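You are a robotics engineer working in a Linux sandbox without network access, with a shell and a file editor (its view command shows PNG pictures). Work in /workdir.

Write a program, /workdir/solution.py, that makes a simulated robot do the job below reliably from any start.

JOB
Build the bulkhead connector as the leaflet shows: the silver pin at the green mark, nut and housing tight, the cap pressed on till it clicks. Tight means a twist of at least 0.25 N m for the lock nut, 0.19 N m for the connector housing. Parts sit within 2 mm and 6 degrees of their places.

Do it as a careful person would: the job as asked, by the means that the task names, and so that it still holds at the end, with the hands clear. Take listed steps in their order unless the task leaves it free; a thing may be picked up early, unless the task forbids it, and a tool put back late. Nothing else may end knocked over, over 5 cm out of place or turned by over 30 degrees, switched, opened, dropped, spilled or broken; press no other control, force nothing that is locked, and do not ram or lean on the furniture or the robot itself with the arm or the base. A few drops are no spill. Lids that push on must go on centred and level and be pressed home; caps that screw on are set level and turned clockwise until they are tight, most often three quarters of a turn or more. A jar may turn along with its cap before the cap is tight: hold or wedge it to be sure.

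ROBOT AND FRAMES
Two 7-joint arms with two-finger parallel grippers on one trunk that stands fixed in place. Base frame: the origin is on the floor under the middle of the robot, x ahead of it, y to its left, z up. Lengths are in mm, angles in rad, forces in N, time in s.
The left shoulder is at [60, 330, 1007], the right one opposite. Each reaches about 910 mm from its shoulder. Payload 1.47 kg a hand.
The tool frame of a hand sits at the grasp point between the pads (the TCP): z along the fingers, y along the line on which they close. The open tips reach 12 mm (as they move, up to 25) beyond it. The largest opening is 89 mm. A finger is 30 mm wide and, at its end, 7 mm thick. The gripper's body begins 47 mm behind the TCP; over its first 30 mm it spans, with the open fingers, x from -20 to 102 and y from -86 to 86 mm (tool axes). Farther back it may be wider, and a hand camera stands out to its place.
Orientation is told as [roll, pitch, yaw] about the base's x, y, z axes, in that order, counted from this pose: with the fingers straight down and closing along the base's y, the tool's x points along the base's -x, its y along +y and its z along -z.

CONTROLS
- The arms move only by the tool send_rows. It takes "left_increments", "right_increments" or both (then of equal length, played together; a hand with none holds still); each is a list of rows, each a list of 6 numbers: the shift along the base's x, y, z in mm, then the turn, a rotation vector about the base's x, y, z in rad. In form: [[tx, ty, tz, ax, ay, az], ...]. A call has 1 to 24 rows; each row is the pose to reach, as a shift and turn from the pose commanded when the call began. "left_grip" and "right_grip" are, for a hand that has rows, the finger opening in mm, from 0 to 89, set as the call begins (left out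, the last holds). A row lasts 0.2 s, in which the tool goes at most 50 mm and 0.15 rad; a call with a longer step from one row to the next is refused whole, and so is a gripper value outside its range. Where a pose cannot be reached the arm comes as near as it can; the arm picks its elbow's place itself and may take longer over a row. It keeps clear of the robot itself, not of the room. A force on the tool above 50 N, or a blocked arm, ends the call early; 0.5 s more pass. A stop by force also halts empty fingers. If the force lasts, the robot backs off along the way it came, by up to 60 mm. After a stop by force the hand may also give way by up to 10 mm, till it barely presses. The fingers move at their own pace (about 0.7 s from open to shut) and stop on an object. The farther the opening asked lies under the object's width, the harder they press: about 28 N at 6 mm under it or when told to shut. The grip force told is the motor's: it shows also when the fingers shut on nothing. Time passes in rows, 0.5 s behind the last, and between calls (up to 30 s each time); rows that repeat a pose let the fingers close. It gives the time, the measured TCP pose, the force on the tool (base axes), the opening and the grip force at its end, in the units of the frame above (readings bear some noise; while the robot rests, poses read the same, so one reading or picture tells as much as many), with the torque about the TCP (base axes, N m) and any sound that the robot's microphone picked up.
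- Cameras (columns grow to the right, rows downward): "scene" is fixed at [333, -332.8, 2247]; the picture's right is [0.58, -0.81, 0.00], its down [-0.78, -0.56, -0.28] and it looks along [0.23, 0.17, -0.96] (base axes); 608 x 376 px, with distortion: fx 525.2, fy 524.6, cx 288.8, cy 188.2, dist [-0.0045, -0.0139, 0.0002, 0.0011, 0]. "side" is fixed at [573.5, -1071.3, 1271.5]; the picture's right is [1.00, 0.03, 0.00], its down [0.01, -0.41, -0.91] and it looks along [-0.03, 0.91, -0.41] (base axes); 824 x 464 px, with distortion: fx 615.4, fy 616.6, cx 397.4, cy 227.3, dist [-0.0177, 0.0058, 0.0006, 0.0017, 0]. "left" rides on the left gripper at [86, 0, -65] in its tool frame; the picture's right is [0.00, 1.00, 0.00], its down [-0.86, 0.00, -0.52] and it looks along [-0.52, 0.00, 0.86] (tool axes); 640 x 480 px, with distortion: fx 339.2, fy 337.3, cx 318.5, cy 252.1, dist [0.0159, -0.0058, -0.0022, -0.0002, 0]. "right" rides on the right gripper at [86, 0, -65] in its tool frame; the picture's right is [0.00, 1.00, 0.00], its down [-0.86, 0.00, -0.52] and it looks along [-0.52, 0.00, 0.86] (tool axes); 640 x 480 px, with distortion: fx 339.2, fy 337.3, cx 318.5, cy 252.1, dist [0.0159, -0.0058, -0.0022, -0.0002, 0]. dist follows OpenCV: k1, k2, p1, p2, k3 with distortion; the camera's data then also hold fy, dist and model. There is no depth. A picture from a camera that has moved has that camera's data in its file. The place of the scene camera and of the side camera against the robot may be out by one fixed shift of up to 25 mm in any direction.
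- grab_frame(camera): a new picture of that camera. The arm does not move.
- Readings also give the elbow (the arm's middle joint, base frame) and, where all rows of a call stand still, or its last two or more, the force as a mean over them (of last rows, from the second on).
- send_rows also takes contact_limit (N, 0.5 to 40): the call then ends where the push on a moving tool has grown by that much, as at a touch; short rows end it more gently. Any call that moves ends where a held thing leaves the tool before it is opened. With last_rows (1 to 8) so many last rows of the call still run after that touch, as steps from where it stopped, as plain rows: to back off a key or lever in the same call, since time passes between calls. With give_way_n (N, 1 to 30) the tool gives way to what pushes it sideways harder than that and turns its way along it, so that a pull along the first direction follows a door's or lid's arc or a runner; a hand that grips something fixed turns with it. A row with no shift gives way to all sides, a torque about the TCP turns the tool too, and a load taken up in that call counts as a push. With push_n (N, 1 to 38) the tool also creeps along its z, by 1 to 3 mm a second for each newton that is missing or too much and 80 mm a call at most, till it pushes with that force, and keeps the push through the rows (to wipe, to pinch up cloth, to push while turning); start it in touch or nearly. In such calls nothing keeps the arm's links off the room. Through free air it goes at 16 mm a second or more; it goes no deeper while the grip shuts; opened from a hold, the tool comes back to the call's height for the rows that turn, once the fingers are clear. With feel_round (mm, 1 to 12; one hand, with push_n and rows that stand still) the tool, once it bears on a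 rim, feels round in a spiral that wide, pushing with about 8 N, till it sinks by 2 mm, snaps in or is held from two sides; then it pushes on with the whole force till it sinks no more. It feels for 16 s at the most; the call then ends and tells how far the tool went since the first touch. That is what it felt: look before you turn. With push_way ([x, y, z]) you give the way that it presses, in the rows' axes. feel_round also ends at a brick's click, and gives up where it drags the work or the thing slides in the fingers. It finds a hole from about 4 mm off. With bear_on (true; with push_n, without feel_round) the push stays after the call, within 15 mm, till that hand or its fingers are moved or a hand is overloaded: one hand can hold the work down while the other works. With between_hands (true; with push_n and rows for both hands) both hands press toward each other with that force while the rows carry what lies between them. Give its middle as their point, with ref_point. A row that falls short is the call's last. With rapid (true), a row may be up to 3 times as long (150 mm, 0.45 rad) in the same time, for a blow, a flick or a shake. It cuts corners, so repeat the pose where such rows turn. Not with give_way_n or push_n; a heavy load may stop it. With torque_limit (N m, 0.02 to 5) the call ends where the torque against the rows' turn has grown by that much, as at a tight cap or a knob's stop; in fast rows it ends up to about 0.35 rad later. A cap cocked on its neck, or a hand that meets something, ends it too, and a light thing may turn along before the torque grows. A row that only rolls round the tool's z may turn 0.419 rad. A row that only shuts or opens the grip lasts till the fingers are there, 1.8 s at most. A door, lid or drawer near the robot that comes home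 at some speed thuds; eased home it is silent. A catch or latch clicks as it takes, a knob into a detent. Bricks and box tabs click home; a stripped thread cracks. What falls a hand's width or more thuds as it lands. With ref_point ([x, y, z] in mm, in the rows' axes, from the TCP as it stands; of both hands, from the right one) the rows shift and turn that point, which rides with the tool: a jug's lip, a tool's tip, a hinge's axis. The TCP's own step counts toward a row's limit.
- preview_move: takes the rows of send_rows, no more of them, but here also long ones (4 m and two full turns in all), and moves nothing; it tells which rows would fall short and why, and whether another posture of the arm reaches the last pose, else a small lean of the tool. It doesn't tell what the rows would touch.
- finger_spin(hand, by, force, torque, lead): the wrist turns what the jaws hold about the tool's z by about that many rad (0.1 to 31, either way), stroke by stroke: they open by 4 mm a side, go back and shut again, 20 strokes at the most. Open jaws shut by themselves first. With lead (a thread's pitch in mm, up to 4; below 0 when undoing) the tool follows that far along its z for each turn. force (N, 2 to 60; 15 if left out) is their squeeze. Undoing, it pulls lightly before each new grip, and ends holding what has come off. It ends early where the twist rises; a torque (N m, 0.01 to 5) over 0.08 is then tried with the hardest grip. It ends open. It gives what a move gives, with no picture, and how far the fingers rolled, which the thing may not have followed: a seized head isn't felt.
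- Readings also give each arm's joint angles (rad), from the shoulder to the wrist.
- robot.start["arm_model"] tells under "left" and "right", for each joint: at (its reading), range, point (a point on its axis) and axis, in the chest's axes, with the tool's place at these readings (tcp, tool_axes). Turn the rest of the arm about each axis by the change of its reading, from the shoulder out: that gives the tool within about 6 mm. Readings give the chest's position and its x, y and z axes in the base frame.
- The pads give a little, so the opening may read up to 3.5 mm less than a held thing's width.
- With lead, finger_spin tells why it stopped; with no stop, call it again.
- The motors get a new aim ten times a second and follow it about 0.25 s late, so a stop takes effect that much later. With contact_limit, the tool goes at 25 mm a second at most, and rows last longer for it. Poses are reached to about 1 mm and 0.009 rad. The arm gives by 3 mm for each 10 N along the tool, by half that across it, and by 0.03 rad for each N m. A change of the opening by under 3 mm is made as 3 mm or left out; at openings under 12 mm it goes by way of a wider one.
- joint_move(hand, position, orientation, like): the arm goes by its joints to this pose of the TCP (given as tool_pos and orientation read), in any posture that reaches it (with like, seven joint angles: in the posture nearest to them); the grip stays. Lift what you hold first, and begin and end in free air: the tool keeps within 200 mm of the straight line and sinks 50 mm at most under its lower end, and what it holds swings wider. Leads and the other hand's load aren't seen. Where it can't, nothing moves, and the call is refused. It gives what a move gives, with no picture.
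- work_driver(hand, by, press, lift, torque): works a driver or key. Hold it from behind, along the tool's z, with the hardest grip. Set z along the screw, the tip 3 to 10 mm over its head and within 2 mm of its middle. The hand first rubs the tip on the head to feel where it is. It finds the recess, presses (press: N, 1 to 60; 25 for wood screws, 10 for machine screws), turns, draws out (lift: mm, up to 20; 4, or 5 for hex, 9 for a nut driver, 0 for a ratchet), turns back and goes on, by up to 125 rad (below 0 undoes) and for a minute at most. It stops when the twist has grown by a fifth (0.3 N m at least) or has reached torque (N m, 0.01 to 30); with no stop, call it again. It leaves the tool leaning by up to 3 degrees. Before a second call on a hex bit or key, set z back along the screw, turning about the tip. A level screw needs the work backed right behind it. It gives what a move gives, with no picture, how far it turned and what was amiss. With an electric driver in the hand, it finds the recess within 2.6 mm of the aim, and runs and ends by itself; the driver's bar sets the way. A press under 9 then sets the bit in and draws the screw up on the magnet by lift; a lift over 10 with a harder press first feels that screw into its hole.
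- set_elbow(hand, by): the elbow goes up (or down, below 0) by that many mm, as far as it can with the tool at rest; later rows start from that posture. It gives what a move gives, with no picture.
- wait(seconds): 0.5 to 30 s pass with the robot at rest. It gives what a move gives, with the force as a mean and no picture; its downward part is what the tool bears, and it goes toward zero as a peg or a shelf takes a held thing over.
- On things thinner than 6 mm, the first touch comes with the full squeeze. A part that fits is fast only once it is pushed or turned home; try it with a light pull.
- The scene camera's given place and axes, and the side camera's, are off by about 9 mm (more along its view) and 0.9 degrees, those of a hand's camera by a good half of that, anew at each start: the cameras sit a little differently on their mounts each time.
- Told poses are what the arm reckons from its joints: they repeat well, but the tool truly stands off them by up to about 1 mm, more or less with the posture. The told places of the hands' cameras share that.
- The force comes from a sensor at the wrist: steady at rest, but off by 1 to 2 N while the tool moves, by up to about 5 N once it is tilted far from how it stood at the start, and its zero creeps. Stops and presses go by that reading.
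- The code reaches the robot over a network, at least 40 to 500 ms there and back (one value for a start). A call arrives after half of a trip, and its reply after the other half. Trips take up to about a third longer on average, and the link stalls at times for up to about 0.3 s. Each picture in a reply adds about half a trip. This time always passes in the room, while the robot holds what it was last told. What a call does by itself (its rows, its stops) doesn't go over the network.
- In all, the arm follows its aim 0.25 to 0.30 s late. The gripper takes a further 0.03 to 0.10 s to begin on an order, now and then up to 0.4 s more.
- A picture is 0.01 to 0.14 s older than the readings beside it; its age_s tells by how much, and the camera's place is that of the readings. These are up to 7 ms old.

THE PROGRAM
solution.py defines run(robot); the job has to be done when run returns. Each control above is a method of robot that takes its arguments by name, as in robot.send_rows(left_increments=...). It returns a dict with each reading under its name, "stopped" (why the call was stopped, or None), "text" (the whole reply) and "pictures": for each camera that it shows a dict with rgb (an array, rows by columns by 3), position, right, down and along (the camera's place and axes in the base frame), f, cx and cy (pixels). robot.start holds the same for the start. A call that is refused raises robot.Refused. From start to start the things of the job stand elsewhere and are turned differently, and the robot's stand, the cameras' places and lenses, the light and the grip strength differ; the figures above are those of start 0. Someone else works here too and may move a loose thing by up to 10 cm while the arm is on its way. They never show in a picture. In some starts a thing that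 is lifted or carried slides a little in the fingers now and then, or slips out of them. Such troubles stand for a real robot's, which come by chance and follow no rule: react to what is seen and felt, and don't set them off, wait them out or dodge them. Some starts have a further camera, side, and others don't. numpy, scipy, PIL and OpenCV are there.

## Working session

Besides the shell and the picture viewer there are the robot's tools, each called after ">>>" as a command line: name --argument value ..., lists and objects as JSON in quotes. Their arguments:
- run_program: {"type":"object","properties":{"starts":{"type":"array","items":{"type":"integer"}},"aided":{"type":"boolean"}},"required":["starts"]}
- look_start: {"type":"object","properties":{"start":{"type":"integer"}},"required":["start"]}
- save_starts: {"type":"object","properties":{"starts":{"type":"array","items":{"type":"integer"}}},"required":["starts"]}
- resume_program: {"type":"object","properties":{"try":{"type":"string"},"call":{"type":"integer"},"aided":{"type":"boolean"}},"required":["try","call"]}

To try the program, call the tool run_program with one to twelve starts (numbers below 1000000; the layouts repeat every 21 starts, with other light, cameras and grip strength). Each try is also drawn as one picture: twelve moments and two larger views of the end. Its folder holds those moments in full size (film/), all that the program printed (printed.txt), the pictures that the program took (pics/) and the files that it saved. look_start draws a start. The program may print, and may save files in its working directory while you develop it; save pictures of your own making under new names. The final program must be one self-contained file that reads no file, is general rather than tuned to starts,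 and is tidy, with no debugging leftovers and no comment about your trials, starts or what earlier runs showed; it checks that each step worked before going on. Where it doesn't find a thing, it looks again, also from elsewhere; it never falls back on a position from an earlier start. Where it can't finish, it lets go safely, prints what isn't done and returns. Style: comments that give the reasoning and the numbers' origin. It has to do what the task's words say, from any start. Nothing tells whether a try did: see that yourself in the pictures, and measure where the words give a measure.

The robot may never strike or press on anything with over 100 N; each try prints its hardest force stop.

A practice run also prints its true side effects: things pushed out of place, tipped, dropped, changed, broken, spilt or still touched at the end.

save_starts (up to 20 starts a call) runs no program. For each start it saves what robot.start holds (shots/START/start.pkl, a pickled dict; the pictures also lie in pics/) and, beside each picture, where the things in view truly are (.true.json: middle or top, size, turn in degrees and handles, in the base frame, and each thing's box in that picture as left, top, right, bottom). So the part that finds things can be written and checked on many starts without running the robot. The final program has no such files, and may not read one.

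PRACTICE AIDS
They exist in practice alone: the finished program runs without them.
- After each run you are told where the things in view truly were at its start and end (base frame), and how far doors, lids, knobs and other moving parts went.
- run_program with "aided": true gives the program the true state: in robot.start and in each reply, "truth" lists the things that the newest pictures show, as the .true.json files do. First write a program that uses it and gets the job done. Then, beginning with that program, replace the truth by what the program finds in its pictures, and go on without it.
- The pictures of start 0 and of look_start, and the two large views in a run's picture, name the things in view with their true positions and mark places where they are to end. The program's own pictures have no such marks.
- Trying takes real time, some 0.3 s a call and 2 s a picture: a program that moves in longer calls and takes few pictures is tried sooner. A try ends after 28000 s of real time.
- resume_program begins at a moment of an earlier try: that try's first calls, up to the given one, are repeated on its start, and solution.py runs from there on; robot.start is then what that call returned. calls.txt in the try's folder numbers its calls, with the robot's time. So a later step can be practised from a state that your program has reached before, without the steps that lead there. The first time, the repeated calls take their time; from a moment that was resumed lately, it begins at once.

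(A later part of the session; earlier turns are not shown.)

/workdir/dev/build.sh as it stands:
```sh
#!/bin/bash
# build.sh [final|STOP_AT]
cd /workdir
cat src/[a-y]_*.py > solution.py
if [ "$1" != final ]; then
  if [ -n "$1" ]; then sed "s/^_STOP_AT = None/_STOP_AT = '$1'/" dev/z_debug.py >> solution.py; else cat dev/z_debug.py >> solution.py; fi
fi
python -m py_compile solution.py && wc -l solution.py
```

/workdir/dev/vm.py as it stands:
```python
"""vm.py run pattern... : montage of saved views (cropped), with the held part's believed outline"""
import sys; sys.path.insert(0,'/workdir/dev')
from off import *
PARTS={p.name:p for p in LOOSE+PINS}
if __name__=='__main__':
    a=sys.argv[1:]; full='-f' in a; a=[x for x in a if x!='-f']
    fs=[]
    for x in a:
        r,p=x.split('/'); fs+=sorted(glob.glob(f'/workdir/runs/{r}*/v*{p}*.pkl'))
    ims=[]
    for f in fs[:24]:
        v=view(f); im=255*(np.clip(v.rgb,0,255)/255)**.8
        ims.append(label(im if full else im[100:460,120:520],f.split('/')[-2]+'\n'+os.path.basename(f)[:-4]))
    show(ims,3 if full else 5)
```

```bash
cd /workdir; dev/build.sh final; for s in 11 15 17; do echo == $s; grep -E "SEEK|find_fallen| take |set_down|PRINT|resight|holes|STEP" runs/033_start$s/log.txt | cut -c1-220 | tail -22; done
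```

```text
1608 solution.py
== 11
  SEEK lower insert trust True True fallen False [571.5  95.  740. ] yaw 2.9 tilt 0.0 axis h-9 err [-0.5 -0.   0.5] dyaw -0.1 truetilt 0 cpu 0
 take lower insert right h80 lean 19 -> h-13 lean 19 gap 7 [571.5  95.  740. ] yaw 2.9 tilt 0.0 to [664.2   1.8 768. ] spare 122 95
  resight [571.3  95.6 740. ] yaw 3.0 tilt 0.0 [0.98] err [-0.7  0.6  0.5] dyaw -0.0 truetilt 0
  set_down [571.3  95.6 740. ] yaw 3.0 tilt 0.0
  SEEK lower insert trust True True fallen False [572.7  96.1 740. ] yaw 3.2 tilt 0.0 axis h-27 err [0.6 0.1 0.5] dyaw 0.2 truetilt 0 cpu 1
 take lower insert right h80 lean 19 -> h-13 lean 19 gap 7 [572.7  96.1 740. ] yaw 3.2 tilt 0.0 to [664.1   2.2 768. ] spare 120 95
  resight [571.9  96.6 740. ] yaw 3.5 tilt 0.0 [0.97] err [-0.1  0.6  0.5] dyaw 0.5 truetilt 0
  set_down [571.9  96.6 740. ] yaw 3.5 tilt 0.0
  SEEK lower insert trust True True fallen False [572.8  95.8 740. ] yaw 3.6 tilt 0.0 axis h-14 err [-0.3 -0.2  0.5] dyaw -0.4 truetilt 0 cpu 1
 take lower insert right h80 lean 19 -> h-14 lean 19 gap 7 [572.8  95.8 740. ] yaw 3.6 tilt 0.0 to [664.1   1.5 768. ] spare 120 95
  resight [572.4  96.6 740. ] yaw 3.5 tilt 0.0 [0.97] err [-0.6  0.6  0.5] dyaw -0.5 truetilt 0
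  set_down [572.4  96.6 740. ] yaw 3.5 tilt 0.0
  SEEK lower insert trust True True fallen False [573.2  96.1 740. ] yaw 5.2 tilt 0.0 axis h-11 err [0.1 0.1 0.5] dyaw 0.2 truetilt 0 cpu 0
 take lower insert right h80 lean 19 -> h-15 lean 19 gap 7 [573.2  96.1 740. ] yaw 5.2 tilt 0.0 to [664.1   1.6 768. ] spare 120 93
  resight [572.5  97.  740. ] yaw 5.3 tilt 0.0 [0.96] err [-0.6  1.   0.5] dyaw 0.3 truetilt 0
  set_down [572.5  97.  740. ] yaw 5.3 tilt 0.0
  SEEK lower insert trust True True fallen False [573.9  96.6 740. ] yaw 5.5 tilt 0.0 axis h-26 err [ 0.8 -0.5  0.5] dyaw -0.5 truetilt 0 cpu 0
 take lower insert right h80 lean 19 -> h-16 lean 19 gap 7 [573.9  96.6 740. ] yaw 5.5 tilt 0.0 to [664.1   2.  768. ] spare 119 92
  resight [573.2  97.1 740. ] yaw 5.9 tilt 0.0 [0.98] err [0.1 0.1 0.5] dyaw -0.1 truetilt 0
  set_down [573.2  97.1 740. ] yaw 5.9 tilt 0.0
  SEEK lower insert trust True True fallen False [574.6  95.5 740. ] yaw 5.5 tilt 0.0 axis h-10 err [ 0.5 -0.5  0.5] dyaw 0.5 truetilt 0 cpu 0
PRINT Stopped: the lower insert could not be fitted. Not done: lower insert, pins, seal disc, upper insert, housing, coding ring, cap.
== 15
PRINT FORCED silver pin 0.6; looking again
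  find_fallen 1.17 4 [567.  -83.  744.3] tilt 90
  find_fallen 3.13 8 [ 476.3 -103.9  767.8] tilt 129
  SEEK silver pin trust True True fallen True [503.9 -86.  740.9] yaw 60.2 tilt 50.6 axis h-147 err [-90.7 -19.9  23.8] dyaw 0.0 truetilt 88 cpu 3
 take silver pin right h33 lean -33 -> h-0 lean 6 gap 7 [503.9 -86.  740.9] yaw 60.2 tilt 50.6 to [ 622.5 -375.   744.1] spare 72 206
    r take t670 n2 [502.8 -86.3 769. ] e [0.  0.1 0.7] h33 F [-0.3  0.1  2.1] Mz -0.02 w 20.3 0.0 
PRINT the fingers did not close on the silver pin; looking again
  find_fallen 1.01 4 [568.3 -84.1 745.4] tilt 89
  find_fallen 3.07 8 [ 476.8 -103.6  766.4] tilt 55
  SEEK silver pin trust False True fallen True [504.5 -82.7 742. ] yaw 139.9 tilt 54.9 axis h-143 err [-90.2 -19.6  22.4] dyaw 0.0 truetilt 88 cpu 3
 take silver pin right h37 lean -29 -> h-0 lean 6 gap 7 [504.5 -82.7 742. ] yaw 139.9 tilt 54.9 to [ 622.5 -375.   744. ] spare 91 206
    r take t743 n2 [501.3 -85.  769.1] e [-0.1  0.1  0.1] h37 F [-0.1  0.3 -0.2] Mz 0.01 w 19.6 0.0 
PRINT the fingers did not close on the silver pin; looking again
  find_fallen 1.04 4 [567.5 -83.8 745. ] tilt 88
  find_fallen 3.06 8 [ 478.3 -110.   767.8] tilt 128
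  SEEK silver pin trust False True fallen True [504.  -88.7 741.6] yaw -2.6 tilt 51.9 axis h-140 err [-88.7 -26.   23.8] dyaw 0.0 truetilt 88 cpu 3
 take silver pin right h40 lean -32 -> h-0 lean 6 gap 7 [504.  -88.7 741.6] yaw -2.6 tilt 51.9 to [ 622.5 -375.   743.7] spare 81 206
    r take t814 n2 [503.5 -90.  769.1] e [0.  0.  0.9] h40 F [-0.6  0.3  2.4] Mz 0.01 w 19.6 0.1 
PRINT the fingers did not close on the silver pin; looking again
  find_fallen 0.17 4 [1034.5  191.8  755.8] tilt 76
  SEEK silver pin trust False False fallen False None   cpu 1
PRINT Stopped: the silver pin is lost. Not done: pins, seal disc, upper insert, housing, coding ring, cap.
== 17
    l take t101 n2 [682.5 189.6 782.7] e [0.2 0.  1. ] h-35 F [ 0.9 -0.5  2.1] Mz 0.0 w 13.2 0.0 
PRINT FORCED gasket 0.8; looking again
  find_fallen 1.29 4 [667.6  65.8 754.1] tilt 167
  find_fallen 2.01 8 [667.4  66.4 754.2] tilt 169
  SEEK gasket trust True True fallen True [667.5  66.8 752.2] yaw -95.7 tilt 11.1 axis h-103 err [ 0.4 -1.6 -7.8] dyaw 0.0 truetilt 9 cpu 5
 take gasket left h-8 lean 20 -> h-44 lean 19 gap 4 [667.5  66.8 752.2] yaw -95.7 tilt 11.1 to [580. 300. 740.] spare 131 238
    l take t169 n2 [670.   88.  781.8] e [-0.2  0.1  0. ] h-8 F [ 0.7 -0.3  0.4] Mz 0.04 w 12.4 0.1 
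  set_down [580. 300. 740.] yaw -135.8 tilt 0.0
  SEEK gasket trust True True fallen False [579.7 300.1 740. ] yaw 0.0 tilt 0.0 axis h14 err [0.7 0.1 0. ] dyaw 0.0 truetilt 0 cpu 0
 take gasket left h-43 lean 19 -> h-29 lean 19 gap 4 [579.7 300.1 740. ] yaw 0.0 tilt 0.0 to [664.8   0.  785.2] spare 239 109
  resight [578.8 299.3 740. ] yaw -0.0 tilt 0.0 [0.7] err [-0.2 -0.7  0. ] dyaw 0.0 truetilt 0
    l take t198 n2 [598.9 317.5 768.8] e [0.1 0.  0.9] h-43 F [ 0.7 -0.4  2.1] Mz 0.0 w 12.7 0.1 
STEP nut call 109 cpu 20
 take lock nut right h42 lean 19 -> h29 lean 19 gap 7 [577.7 134.3 740. ] yaw 0.0 tilt 0.0 to [664.2  -0.3 776. ] spare 105 113
  resight [576.8 134.1 740. ] yaw -0.0 tilt 0.0 [0.77] err [-0.2 -0.9 -0.5] dyaw 0.0 truetilt 0
STEP lower_insert call 176 cpu 21
 take lower insert left h-132 lean 19 -> h42 lean 19 gap 7 [560.5 226.3 740. ] yaw 96.0 tilt 0.0 to [665.1  -0.3 768. ] spare 163 58
  resight [559.9 226.7 740. ] yaw 96.2 tilt 0.0 [0.98] err [ 0.9 -0.4  0.5] dyaw 0.2 truetilt 0
PRINT FORCED lower insert 1.0; looking again
  find_fallen -0.32 4 [664.8 168.7 758.2] tilt 10
  SEEK lower insert trust True False fallen False None   cpu 7
PRINT Stopped: the lower insert does not sit in its place. Not done: lower insert, pins, seal disc, upper insert, housing, coding ring, cap.
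```

>>> run_program --starts '[27]'

```text
start 27: the program ran to its end; ended at 852 s after 371 calls; force stops 0; side effects: none; picture: runs/034_start27/film.png
truly, at the start (base frame, mm): flange gasket middle [715.0, 220.0, 756.0], turned -90.0 degrees; lower insert middle [605.0, 67.0, 755.0], turned -57.0 degrees; earth pin middle [735.0, -135.0, 787.0], turned -90.0 degrees; contact pin middle [735.0, -171.0, 785.0], turned -90.0 degrees; contact pin middle [695.0, -99.0, 785.0], turned -90.0 degrees; contact pin middle [695.0, -135.0, 785.0], turned -90.0 degrees; contact pin middle [695.0, -171.0, 785.0], turned -90.0 degrees; contact pin middle [735.0, -99.0, 785.0], turned -90.0 degrees; seal disc middle [857.0, 191.0, 744.0], turned -61.0 degrees; upper insert middle [598.0, 183.0, 747.0], turned -17.0 degrees; coding ring middle [644.0, -252.0, 745.0], turned 110.0 degrees; lock nut middle [783.0, 325.0, 745.0], turned 39.0 degrees; connector housing middle [870.0, 101.0, 770.0], turned 67.0 degrees; dust cap middle [738.0, -286.0, 747.0], turned -37.0 degrees; connector shell middle [715.0, 50.0, 763.0], turned -90.0 degrees
truly, at the end (base frame, mm): flange gasket middle [715.0, 50.0, 766.0], turned -109.0 degrees; lower insert middle [716.0, 51.0, 779.0], turned -91.0 degrees; earth pin middle [714.0, 38.0, 790.0], turned -91.0 degrees; contact pin middle [726.0, 44.0, 788.0], turned -30.0 degrees; contact pin middle [704.0, 57.0, 788.0], turned -89.0 degrees; contact pin middle [715.0, 63.0, 788.0], turned -59.0 degrees; contact pin middle [725.0, 56.0, 788.0], turned -61.0 degrees; contact pin middle [704.0, 45.0, 788.0], turned -92.0 degrees; seal disc middle [715.0, 50.0, 800.0], turned -91.0 degrees; upper insert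 middle [714.0, 51.0, 811.0], turned -31.0 degrees; coding ring middle [715.0, 51.0, 819.0], turned 172.0 degrees; lock nut middle [715.0, 50.0, 772.0], turned 9.0 degrees; connector housing middle [715.0, 50.0, 808.0], turned 128.0 degrees; dust cap middle [715.0, 50.0, 835.0], turned -11.0 degrees
```

```bash
cd /workdir; awk '/STEP gasket/{f=1} f' runs/033_start11/log.txt | cut -c1-200 | grep -v "look v" | awk 'NR<=110'; ls runs/033_start11 | head -80 | tr '\n' ' '
```

```text
STEP gasket call 35 cpu 13
 take gasket left h-35 lean 19 -> h-28 lean 19 gap 4 [662.4 171.5 754. ] yaw 0.0 tilt 0.0 to [664.8   1.7 785.2] spare 160 109
  resight [661.5 171.3 754. ] yaw 0.0 tilt 0.0 [0.69] err [-0.5 -0.7  0. ] dyaw 0.0 truetilt 0
    l lower t103 n13 [678.9 191.5 782.6] e [-0.  -0.6  3.2] h-35 F [0.1 0.  0.3] Mz -0.01 w 12.7 0.3 ['stopped in row 13 (left hand): F']
    l take t104 n2 [678.9 191.5 782.6] e [0. 0. 1.] h-35 F [ 0.2 -0.2  2.1] Mz 0.0 w 12.7 0.0 
    l grip t105 n1 [678.8 191.6 781.4] e [-0.1  0.1 -1.2] h-35 F [-0.2 -0.1  0.2] Mz -0.01 w 4.0 24.8 
    l _ t108 n4 [679.5 125.9 824.5] e [-0.1  1.5 -0.6] h-32 F [ 0.1 -0.1 -0.6] Mz 0.0 w 4.0 25.5 
    l _ t110 n4 [679.5  72.7 825.8] e [-0.3 -1.6  0.7] h-31 F [ 0.2 -0.2 -0.3] Mz 0.0 w 16.0 0.1 
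PRINT FORCED gasket 0.5; looking again
  SEEK gasket trust True True fallen False [666.3 106.1 740. ] yaw -0.0 tilt 0.0 axis h-72 err [ 0.3  0.1 -3. ] dyaw 0.0 truetilt 5 cpu 1
 take gasket left h-90 lean 19 -> h-28 lean 19 gap 4 [666.3 106.1 740. ] yaw -0.0 tilt 0.0 to [664.8   1.7 785.2] spare 74 109
  resight [665.8 105.5 740. ] yaw -0.0 tilt 0.0 [0.42] err [-0.2 -0.5 -3. ] dyaw 0.0 truetilt 5
    l lower t129 n13 [693.  102.7 768.5] e [ 0.2 -0.2  3.1] h-90 F [0.1 0.  0.5] Mz -0.01 w 12.3 0.0 ['stopped in row 13 (left hand): F']
    l take t130 n2 [693.1 102.7 768.5] e [0.1 0.  1. ] h-90 F [0.  0.1 2.2] Mz -0.01 w 12.3 0.0 
    l grip t131 n1 [692.6 102.7 768.1] e [-0.5  0.  -0.4] h-90 F [ 0.1 -0.1  2. ] Mz 0.01 w 4.0 25.7 
  inhand gasket moved [ 1.  -0.4  4.6] [-2.7  5.2  0. ] [0.6, 0.72] | before err [-0.9  0.6 -3.8] dyaw 0.0 truetilt 6 | after err [-0.  -0.2  0.8] dyaw 0.0 truetilt 6
  anchor [664.2   0.1 740. ] yaw -0.3 tilt 0.0 | shell [-0.4  0.1  0. ] yaw 0.1 tilt 0.0 [([665.0, 0.0], -90.0)] [1.0, 0.75]
  inhand gasket moved [-0.1 -0.  -0.1] [-0.   0.3  0.2] [0.7, 0.69] | before err [-0.2 -0.5  0.8] dyaw 0.0 truetilt 1 | after err [-0.2 -0.5  0.7] dyaw 0.0 truetilt 1
  anchor [664.2   0.2 740. ] yaw -0.3 tilt 0.0 | shell [-0.4  0.1  0. ] yaw 0.1 tilt 0.0 [([665.0, 0.0], -90.0)] [1.0, 0.6]
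    l lower t144 n5 [675.7  22.9 813.8] e [-0.3 -0.6 -0.6] h-30 F [ 0.1 -0.1  0. ] Mz 0.01 w 4.0 25.5 
    l grip t145 n1 [675.8  22.9 813.9] e [0.1 0.  0.1] h-30 F [ 0.  -0.1  0.1] Mz 0.01 w 14.0 0.1 
    l lower t159 n15 [663.9   0.6 789.8] e [0.  0.3 1.9] h61 F [-0.3  0.2  2.4] Mz 0.0 w 54.0 0.0 
    l press t161 n8 [664.9  -0.2 789.3] e [ 1.  -0.8 -0.5] h61 F [-3.1  2.1 10.1] Mz 0.01 w 55.2 3.8 
    l glide t163 n7 [664.3   0.1 825.8] e [-0.6  0.3 -7.5] h61 F [ 0.1 -0.2 -0.1] Mz 0.0 w 62.4 0.0 
  press gasket (10, 90) above -0.6
    l lower t173 n15 [663.9  -0.3 789.8] e [ 0.  -0.6  1.9] h-29 F [-1.   0.4  2.6] Mz 0.04 w 54.3 0.9 
    l press t176 n8 [664.4  -1.1 789.2] e [ 0.5 -0.8 -0.6] h-29 F [-4.2  0.7 10. ] Mz 0.03 w 55.2 5.2 
    l glide t178 n7 [663.7  -0.4 825.2] e [-0.7  0.7 -8. ] h-29 F [ 0.1  0.  -0.4] Mz 0.01 w 62.4 0.0 
  press gasket (10, 0) above -0.7
STEP nut call 76 cpu 15
 take lock nut right h44 lean 19 -> h29 lean 19 gap 7 [566.6 156.5 740. ] yaw -0.0 tilt 0.0 to [663.9   0.3 776. ] spare 98 113
  resight [565.4 157.9 740. ] yaw 0.0 tilt 0.0 [0.73] err [-0.6  0.9 -0.5] dyaw 0.0 truetilt 0
    r lower t194 n5 [564.6 157.6 765.8] e [-0.5 -0.1 -0.7] h44 F [ 0.4 -0.1  0. ] Mz 0.02 w 70.9 0.1 
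    r grip t196 n1 [564.9 157.9 766.4] e [0.3 0.3 0.6] h44 F [ 0.6 -0.3  0.2] Mz 0.02 w 57.6 27.2 
  inhand lock nut moved [0. 0. 0.] [0. 0. 0.] [0.64, 0.44] | before err [-1.5  1.4  0.3] dyaw 0.0 truetilt 0 | after err [-1.5  1.4  0.3] dyaw 0.0 truetilt 0
  anchor [664.7   1.8 740. ] yaw 0.0 tilt 0.0 | shell [-0.3  0.3  0. ] yaw 0.2 tilt 0.0 [([665.0, 1.0], -90.0)] [1.0, 1.0]
    r lower t208 n16 [664.2   1.3 802.3] e [ 0.1 -0.6  1.4] h29 F [-0.1 -0.9  1.6] Mz 0.02 w 57.6 27.4 
    r grip t209 n1 [664.2   1.4 801.3] e [ 0.   0.1 -1. ] h29 F [ 0.3  0.  -0.1] Mz 0.01 w 67.2 0.0 
  anchor [665.   2. 740.] yaw 0.1 tilt 0.0 | shell [0.3 0.3 0. ] yaw -0.0 tilt 0.0 [([665.0, 1.0], -90.0)] [0.97, 1.0]
  inspect lock nut want 36 [ 0.2  0.  35.9] yaw 0.0 tilt 1.1 [0.85] err [0.4 1.4 0.4] dyaw 0.0 truetilt 0
    l lower t227 n5 [665.6   2.2 791.3] e [ 0.4 -0.1 -0.2] h91 F [0.1 0.1 0.1] Mz 0.01 w 71.2 0.1 
    l grip t228 n1 [665.2   3.  791.4] e [-0.4  0.8  0.1] h91 F [-0.3 -0.4 -0.1] Mz 0.0 w 57.2 27.9 
    l tighten t237 n39 [663.6  -1.2 790.9] e [-1.6 -3.5  0.6] h-129 F [-1.5 -2.8  0.2] Mz 0.04 w 57.2 28.0 
    l grip t238 n1 [665.5   1.6 790.8] e [ 1.9  2.8 -0.1] h-128 F [-0.1  0.3  0. ] Mz 0.01 w 71.2 0.0 
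    l grip t251 n1 [665.1   2.1 791.4] e [0.1 0.  0.2] h91 F [ 0.3 -0.2  0.2] Mz 0.01 w 57.6 27.6 
    l tighten t261 n39 [663.9  -0.1 790.6] e [-1.3 -2.4  0.3] h-128 F [ 1.  -4.5  0.2] Mz 0.04 w 57.6 28.3 
    l grip t262 n1 [663.9  -0.1 790.6] e [0. 0. 0.] h-129 F [ 0.1 -0.1  0. ] Mz 0.0 w 70.9 0.0 
    l glide t274 n47 [666.4   5.5 791. ] e [ 1.2  3.2 -0.5] h92 F [ 0.   0.3 -0.2] Mz 0.01 w 70.9 0.1 
    l grip t275 n1 [665.2   4.3 791.4] e [-1.2 -1.2  0.4] h92 F [-2.5 -0.7  0.9] Mz 0.02 w 57.2 28.2 
    l tighten t284 n39 [663.2  -2.4 791.1] e [-2.  -4.7  0.8] h-128 F [-4.9 -3.6  1.4] Mz 0.05 w 57.2 28.1 
    l grip t286 n1 [663.2  -2.5 791.3] e [ 0.  -0.1  0.2] h-129 F [ 0.1  0.2 -0.1] Mz 0.0 w 70.9 0.0 
    l glide t298 n47 [668.2   7.7 789.6] e [ 3.   5.4 -1.9] h92 F [-0.2  0.3 -0.3] Mz 0.0 w 70.9 0.0 
    l grip t299 n1 [665.    6.3 789.7] e [-3.2 -1.4  0.1] h92 F [-6.2  0.   0.8] Mz -0.03 w 57.2 27.7 
    l tighten t303 n39 [670.3   2.6 791.8] e [5.1 0.3 1.5] h17 F [ 0.6  1.1 -1.7] Mz -0.09 w 57.2 27.7 ['stopped in row 15 (left hand): the torque grew by the amount asked; the commanded pose is now t
    l bear t304 n3 [670.4   2.4 792.3] e [ 0.1 -0.2  0.5] h16 F [ 0.3 -0.1 -1.3] Mz 0.02 w 57.2 27.3 
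    l bear t306 n3 [670.4   2.3 791.8] e [ 0.  -0.1 -0.5] h14 F [ 0.4 -0.5 -2.7] Mz 0.09 w 57.2 27.5 
    l bear t307 n3 [670.5   2.1 791.8] e [ 0.1 -0.2  0. ] h12 F [-0.2 -0.2 -1. ] Mz 0.07 w 57.2 27.7 
    l bear t308 n3 [670.5   2.1 791.8] e [0. 0. 0.] h11 F [ 0.  -2.3 -2.6] Mz 0.1 w 57.2 27.7 
    l bear t309 n3 [670.5   2.  791.9] e [ 0.  -0.1  0.1] h9 F [ 0.  -3.  -1.2] Mz 0.1 w 57.2 27.9 
    l bear t311 n3 [670.2   1.9 792.1] e [-0.3 -0.1  0.2] h7 F [ 1.8 -3.3 -1.8] Mz 0.12 w 57.2 27.8 
    l bear t312 n3 [670.4   1.7 792. ] e [ 0.2 -0.2 -0.1] h5 F [ 0.9 -2.5 -1.4] Mz 0.11 w 57.2 27.9 
    l bear t313 n3 [670.4   1.5 792.1] e [ 0.  -0.2  0.1] h4 F [ 2.4 -3.  -2.2] Mz 0.13 w 57.2 28.3 
    l bear t315 n3 [670.2   1.  792.2] e [-0.2 -0.5  0.1] h2 F [ 2.6 -3.1 -2.2] Mz 0.13 w 57.2 28.3 
    l bear t316 n3 [670.1   1.  792.4] e [-0.1  0.   0.2] h0 F [ 2.  -4.3 -2.2] Mz 0.13 w 57.2 27.8 
    l tighten t321 n23 [662.9  -3.  795.1] e [-2.3 -5.3  4.8] h-108 F [ 0.5 -1.5 -1.3] Mz 0.0 w 57.2 28.3 ['stopped in row 21 (left hand): the torque grew by the amount asked; the commanded pose is no
    l bear t322 n3 [662.4  -3.3 795.2] e [-0.5 -0.3  0.1] h-109 F [-1.5 -0.7 -0.2] Mz 0.08 w 57.2 27.3 
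    l bear t324 n3 [662.6  -3.1 795.3] e [0.2 0.2 0.1] h-111 F [-0.3 -0.3 -0.2] Mz 0.03 w 57.2 28.4 
    l bear t325 n3 [662.8  -2.9 795.4] e [0.2 0.2 0.1] h-113 F [0.1 0.  0.2] Mz 0.02 w 57.2 28.4 
    l bear t326 n3 [662.6  -2.9 795.3] e [-0.2  0.  -0.1] h-114 F [-0.3 -0.2 -0.1] Mz 0.01 w 57.2 28.1 
    l bear t328 n3 [662.5  -2.9 795.2] e [-0.1  0.  -0.1] h-116 F [-0.5 -0.1 -0.3] Mz 0.03 w 57.2 27.2 
    l bear t329 n3 [662.6  -2.9 795.3] e [0.1 0.  0.1] h-118 F [-0.2 -0.1 -0.7] Mz 0.0 w 57.2 27.8 
    l bear t330 n3 [662.5  -2.9 795.2] e [-0.1  0.  -0.1] h-119 F [-0.5  0.3 -0.3] Mz 0.03 w 57.2 27.9 
    l bear t332 n3 [662.5  -2.9 795.1] e [ 0.   0.  -0.1] h-121 F [-0.3  0.2 -0.3] Mz 0.01 w 57.2 28.3 
    l bear t333 n3 [662.6  -2.7 795.3] e [0.1 0.2 0.2] h-123 F [-0.1  0.  -0.3] Mz 0.01 w 57.2 27.6 
    l bear t334 n3 [662.4  -2.7 795.2] e [-0.2  0.  -0.1] h-124 F [-1.   0.1 -0.3] Mz 0.02 w 57.2 27.7 
    l grip t335 n1 [662.5  -2.8 795.3] e [ 0.1 -0.1  0.1] h-125 F [ 0.1  0.  -0.1] Mz 0.0 w 71.2 0.0 
    l grip t348 n1 [665.1   2.  792.7] e [-0.1  0.3  1. ] h92 F [-0.3  0.   1.8] Mz -0.01 w 57.2 27.4 
    l tighten t353 n39 [665.4   1.4 789.4] e [ 0.2 -0.9 -0.9] h18 F [ 1.7 -0.2  0.1] Mz 0.02 w 57.2 28.3 ['stopped in row 14 (left hand): the torque grew by the amount asked; the commanded pose is now
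    l bear t355 n3 [666.    0.6 792.8] e [ 0.6 -0.8  3.4] h16 F [ 0.5  0.  -0.2] Mz 0.0 w 57.2 27.8 
    l bear t357 n3 [666.    0.4 792.8] e [ 0.  -0.2  0. ] h15 F [-1.3  0.   2.7] Mz 0.08 w 57.2 27.5 
    l bear t359 n3 [666.    0.5 793.2] e [0.  0.1 0.4] h13 F [-0.7 -1.3  3.5] Mz 0.06 w 57.2 27.6 
    l bear t360 n3 [666.4   1.1 793.3] e [0.4 0.6 0.1] h11 F [-1.   0.3  3.5] Mz 0.05 w 57.2 27.7 
    l bear t361 n3 [666.3   1.3 793.1] e [-0.1  0.2 -0.2] h10 F [-0.7 -0.2  3.5] Mz 0.04 w 57.2 27.9 
    l bear t363 n3 [666.3   1.3 793.2] e [0.  0.  0.1] h8 F [-1.   0.   3.8] Mz 0.03 w 57.2 27.9 
    l bear t364 n3 [666.4   1.4 793.3] e [0.1 0.1 0.1] h6 F [-1.4  0.4  4. ] Mz 0.04 w 57.2 27.8 
    l bear t365 n3 [666.4   1.4 793.3] e [0. 0. 0.] h5 F [-1.3  0.3  3.9] Mz 0.06 w 57.2 28.1 
    l bear t366 n3 [666.4   1.4 793.2] e [ 0.   0.  -0.1] h3 F [-1.4 -0.3  4.1] Mz 0.05 w 57.2 27.9 
    l bear t368 n3 [666.5   1.5 793.3] e [0.1 0.1 0.1] h1 F [-1.5 -0.1  3.7] Mz 0.06 w 57.2 27.8 
    l tighten t372 n23 [665.2  -0.7 791.4] e [-0.  -3.   1.1] h-77 F [ 1.8 -1.6 -0.1] Mz -0.08 w 57.2 27.3 ['stopped in row 16 (left hand): the torque grew by the amount asked; the commanded pose is n
    l bear t374 n3 [665.1  -0.2 793.1] e [-0.1  0.5  1.7] h-78 F [ 0.2  0.  -0.2] Mz 0.0 w 57.2 28.1 
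    l bear t375 n3 [665.   -0.5 792.8] e [-0.1 -0.3 -0.3] h-80 F [-0.6  0.1  0. ] Mz 0.01 w 57.2 28.2 
    l bear t377 n3 [665.2  -0.7 793.2] e [ 0.2 -0.2  0.4] h-82 F [-0.8  0.4  1.5] Mz 0.02 w 57.2 27.7 
    l bear t378 n3 [665.6  -0.5 793.1] e [ 0.4  0.2 -0.1] h-83 F [0.1 0.9 1.9] Mz 0.03 w 57.2 27.9 
    l bear t380 n3 [664.9  -0.7 793.3] e [-0.7 -0.2  0.2] h-85 F [-0.1  1.   2.7] Mz 0.04 w 57.2 27.7 
    l bear t381 n3 [665.1  -0.6 793.2] e [ 0.2  0.1 -0.1] h-86 F [0.3 1.  2.3] Mz 0.03 w 57.2 28.3 
    l bear t382 n3 [665.   -0.4 793.1] e [-0.1  0.2 -0.1] h-89 F [-0.1  1.3  2.8] Mz 0.04 w 57.2 28.0 
    l bear t384 n3 [665.4  -0.3 793.2] e [0.4 0.1 0.1] h-90 F [0.  0.8 3. ] Mz 0.05 w 57.2 28.1 
    l bear t385 n3 [665.3  -0.9 793.1] e [-0.1 -0.6 -0.1] h-92 F [ 0.5 -0.4  2.1] Mz 0.02 w 57.2 27.5 
    l bear t386 n3 [665.2  -0.2 793.3] e [-0.1  0.7  0.2] h-94 F [-0.2  1.1  3.5] Mz 0.04 w 57.2 27.7 
    l tighten t389 n7 [664.5  -0.2 792.8] e [-0.7 -2.5  2.5] h-128 F [-2.5 -0.1  7.4] Mz 0.12 w 57.2 27.1 
    l grip t390 n1 [664.3  -0.1 792.6] e [-0.2  0.1 -0.2] h-129 F [-0.1  0.2 -0.2] Mz 0.01 w 71.2 0.0 
    l glide t402 n47 [665.4   4.4 788. ] e [ 0.2  2.1 -3.5] h91 F [ 0.1 -0.2  0. ] Mz 0.0 w 71.2 0.1 
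    l grip t403 n1 [665.1   3.8 789.7] e [-0.3 -0.6  1.7] h91 F [-0.5 -0.6  2.9] Mz 0.01 w 58.8 27.4 
    l tighten t412 n39 [663.7  -1.8 788.8] e [-1.5 -4.1 -1.5] h-128 F [-0.2 -4.4  0. ] Mz 0.03 w 58.8 28.0 
    l grip t414 n1 [663.4  -1.7 788.6] e [-0.3  0.1 -0.2] h-128 F [-0.1  0.2  0.1] Mz 0.0 w 71.6 0.0 
    l glide t425 n47 [667.2   6.4 791.4] e [ 2.   4.1 -0.1] h92 F [ 0.   0.2 -0.4] Mz 0.0 w 71.6 0.0 
    l grip t426 n1 [665.3   5.4 791.2] e [-1.9 -1.  -0.2] h91 F [-4.   0.   0.8] Mz -0.04 w 57.6 27.9 
    l tighten t436 n39 [662.9  -2.6 791.8] e [-2.3 -4.9  1.5] h-128 F [-6.5 -3.4  3. ] Mz 0.05 w 57.6 27.8 
    l grip t437 n1 [662.8  -2.7 791.9] e [-0.1 -0.1  0.1] h-129 F [-0.1 -0.1 -0.2] Mz 0.01 w 71.2 0.1 
    l glide t449 n48 [669.5   8.6 789.8] e [ 4.3  6.3 -1.7] h92 F [ 0.3 -0.1 -0.2] Mz 0.01 w 71.2 0.0 
calls.txt film film.png log.txt pics printed.txt solution.py v001_survey_look_at.pkl v002_survey_look_at.pkl v003_survey_look_at.pkl v004_survey_look_at.pkl v005_survey_look_at.pkl v006_survey_look_at.pkl v007_survey_look_at.pkl v008_survey_look_at.pkl v009_survey_look_at.pkl v010_survey_look_at.pkl v011_survey_look_at.pkl v012_survey_look_at.pkl v013_survey_look_at.pkl v014_survey_look_at.pkl v015_survey_look_at.pkl v016_gasket_take.pkl v017_gasket_look_at.pkl v018_gasket_take.pkl v019_gasket_insert.pkl v020_gasket_insert.pkl v021_nut_take.pkl v022_nut_insert.pkl v023_nut_look_at.pkl v024_lower_insert_take.pkl v025_lower_insert_look_at.pkl v026_lower_insert_seek_fallen.pkl v027_lower_insert_seek_fallen.pkl v028_lower_insert_seek_fallen.pkl v029_lower_insert_seek_fallen.pkl v030_lower_insert_look_at.pkl v031_lower_insert_look_at.pkl v032_lower_insert_look_at.pkl v033_lower_insert_look_at.pkl v034_lower_insert_seek_fallen.pkl v035_lower_insert_seek_fallen.pkl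 v036_lower_insert_seek_fallen.pkl v037_lower_insert_seek_fallen.pkl v038_lower_insert_look_at.pkl v039_lower_insert_look_at.pkl v040_lower_insert_look_at.pkl v041_lower_insert_look_at.pkl v042_lower_insert_look_at.pkl v043_lower_insert_seek_fallen.pkl v044_lower_insert_seek_fallen.pkl v045_lower_insert_seek_fallen.pkl v046_lower_insert_seek_fallen.pkl v047_lower_insert_look_at.pkl v048_lower_insert_look_at.pkl v049_lower_insert_look_at.pkl v050_lower_insert_look_at.pkl v051_lower_insert_look_at.pkl v052_lower_insert_take.pkl v053_lower_insert_insert.pkl v054_lower_insert_insert.pkl v055_lower_insert_insert.pkl v056_lower_insert_look_at.pkl v057_lower_insert_take.pkl v058_lower_insert_insert.pkl v059_lower_insert_insert.pkl v060_lower_insert_look_at.pkl v061_lower_insert_take.pkl v062_lower_insert_insert.pkl v063_lower_insert_insert.pkl v064_lower_insert_look_at.pkl v065_lower_insert_take.pkl v066_lower_insert_insert.pkl v067_lower_insert_insert.pkl v068_lower_insert_look_at.pkl v069_lower_insert_take.pkl v070_lower_insert_insert.pkl v071_lower_insert_insert.pkl v072_lower_insert_look_at.pkl v073_lower_insert_take.pkl 
```

```bash
cd /workdir; awk '/STEP gasket/{f=1} f' runs/033_start11/log.txt | cut -c1-200 | grep -v "look v" | awk 'NR>110 && NR<=175' | grep -v " bear "; python dev/vm.py 033_start11/023 033_start11/053 033_start11/055 033_start11/058 033_start11/024
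```

```text
    l grip t450 n1 [665.2   6.4 789.8] e [-4.3 -2.2  0. ] h92 F [-9.7  1.3  3. ] Mz -0.08 w 57.6 28.1 
    l tighten t456 n39 [670.7  -0.2 791.6] e [ 5.5 -2.5  1.3] h-9 F [ 0.2 -1.6 -0.8] Mz -0.05 w 57.6 27.8 ['stopped in row 19 (left hand): the torque grew by the amount asked; the commanded pose is no
    l tighten t470 n19 [669.8  -1.3 791.6] e [ 4.6 -3.6  1.3] h-27 F [-1.6  0.4 -1.2] Mz 0.02 w 57.6 27.6 ['stopped in row 2 (left hand): the torque grew by the amount asked; the commanded pose is now
    l tighten t486 n15 [662.1  -3.1 792.4] e [-3.1 -5.4  2.1] h-129 F [-5.8 -6.6  2.2] Mz 0.04 w 57.6 27.6 
    l grip t488 n1 [662.2  -3.1 792.3] e [ 0.1  0.  -0.1] h-129 F [ 0.4 -0.1 -0.1] Mz 0.01 w 71.2 0.1 
    l glide t500 n47 [668.5   8.  789.6] e [ 3.3  5.7 -1.9] h91 F [0.  0.  0.1] Mz 0.01 w 71.2 0.0 
    l grip t501 n1 [665.1   6.5 789.1] e [-3.4 -1.5 -0.5] h91 F [-6.4  0.6  1.5] Mz -0.03 w 57.2 27.8 
    l tighten t508 n39 [669.7   1.5 793.4] e [ 4.5 -0.8  3.1] h11 F [ 1.2  0.1 -1. ] Mz 0.01 w 57.2 28.5 ['stopped in row 15 (left hand): the torque grew by the amount asked; the commanded pose is now
    l tighten t526 n22 [661.7  -3.3 793.3] e [-3.5 -5.6  3. ] h-129 F [-5.8 -5.6  5.3] Mz 0.06 w 57.2 28.1 
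    l grip t528 n1 [661.6  -3.3 793.2] e [-0.1  0.  -0.1] h-129 F [-0.3  0.3 -0.1] Mz 0.0 w 71.6 0.0 
    l glide t540 n48 [668.8   8.5 788.1] e [ 3.6  6.2 -3.4] h92 F [0.  0.5 0. ] Mz 0.0 w 71.6 0.1 
    l grip t541 n1 [666.1   7.6 789.3] e [-2.7 -0.9  1.2] h92 F [-7.8  1.8  3.7] Mz -0.04 w 58.8 27.5 
    l tighten t551 n39 [661.5  -4.8 790.3] e [-3.7 -7.1 -0. ] h-129 F [-8.  -5.   2.4] Mz 0.11 w 58.4 27.7 
    l grip t552 n1 [661.4  -5.1 790.4] e [-0.1 -0.3  0.1] h-129 F [-0.2  0.4 -0.1] Mz 0.01 w 70.9 0.1 
    l glide t564 n48 [671.3  10.5 789.8] e [ 6.1  8.2 -1.7] h92 F [-0.4  0.1  0.1] Mz 0.01 w 70.9 0.0 
    l grip t565 n1 [665.7   8.  791.9] e [-5.6 -2.5  2.1] h92 F [-12.3   1.    6.4] Mz -0.15 w 58.0 28.1 
    l tighten t567 n39 [666.8   4.4 792.9] e [1.6 2.1 2.6] h75 F [-0.6  0.1  0. ] Mz 0.02 w 57.2 28.1 ['stopped in row 4 (left hand): the torque grew by the amount asked; the commanded pose is now the
    l tighten t585 n33 [668.   -1.1 794.2] e [ 2.8 -3.4  3.9] h-34 F [ 2.3  0.  -0.1] Mz -0.08 w 57.2 28.0 ['stopped in row 18 (left hand): the torque grew by the amount asked; the commanded pose is n
```

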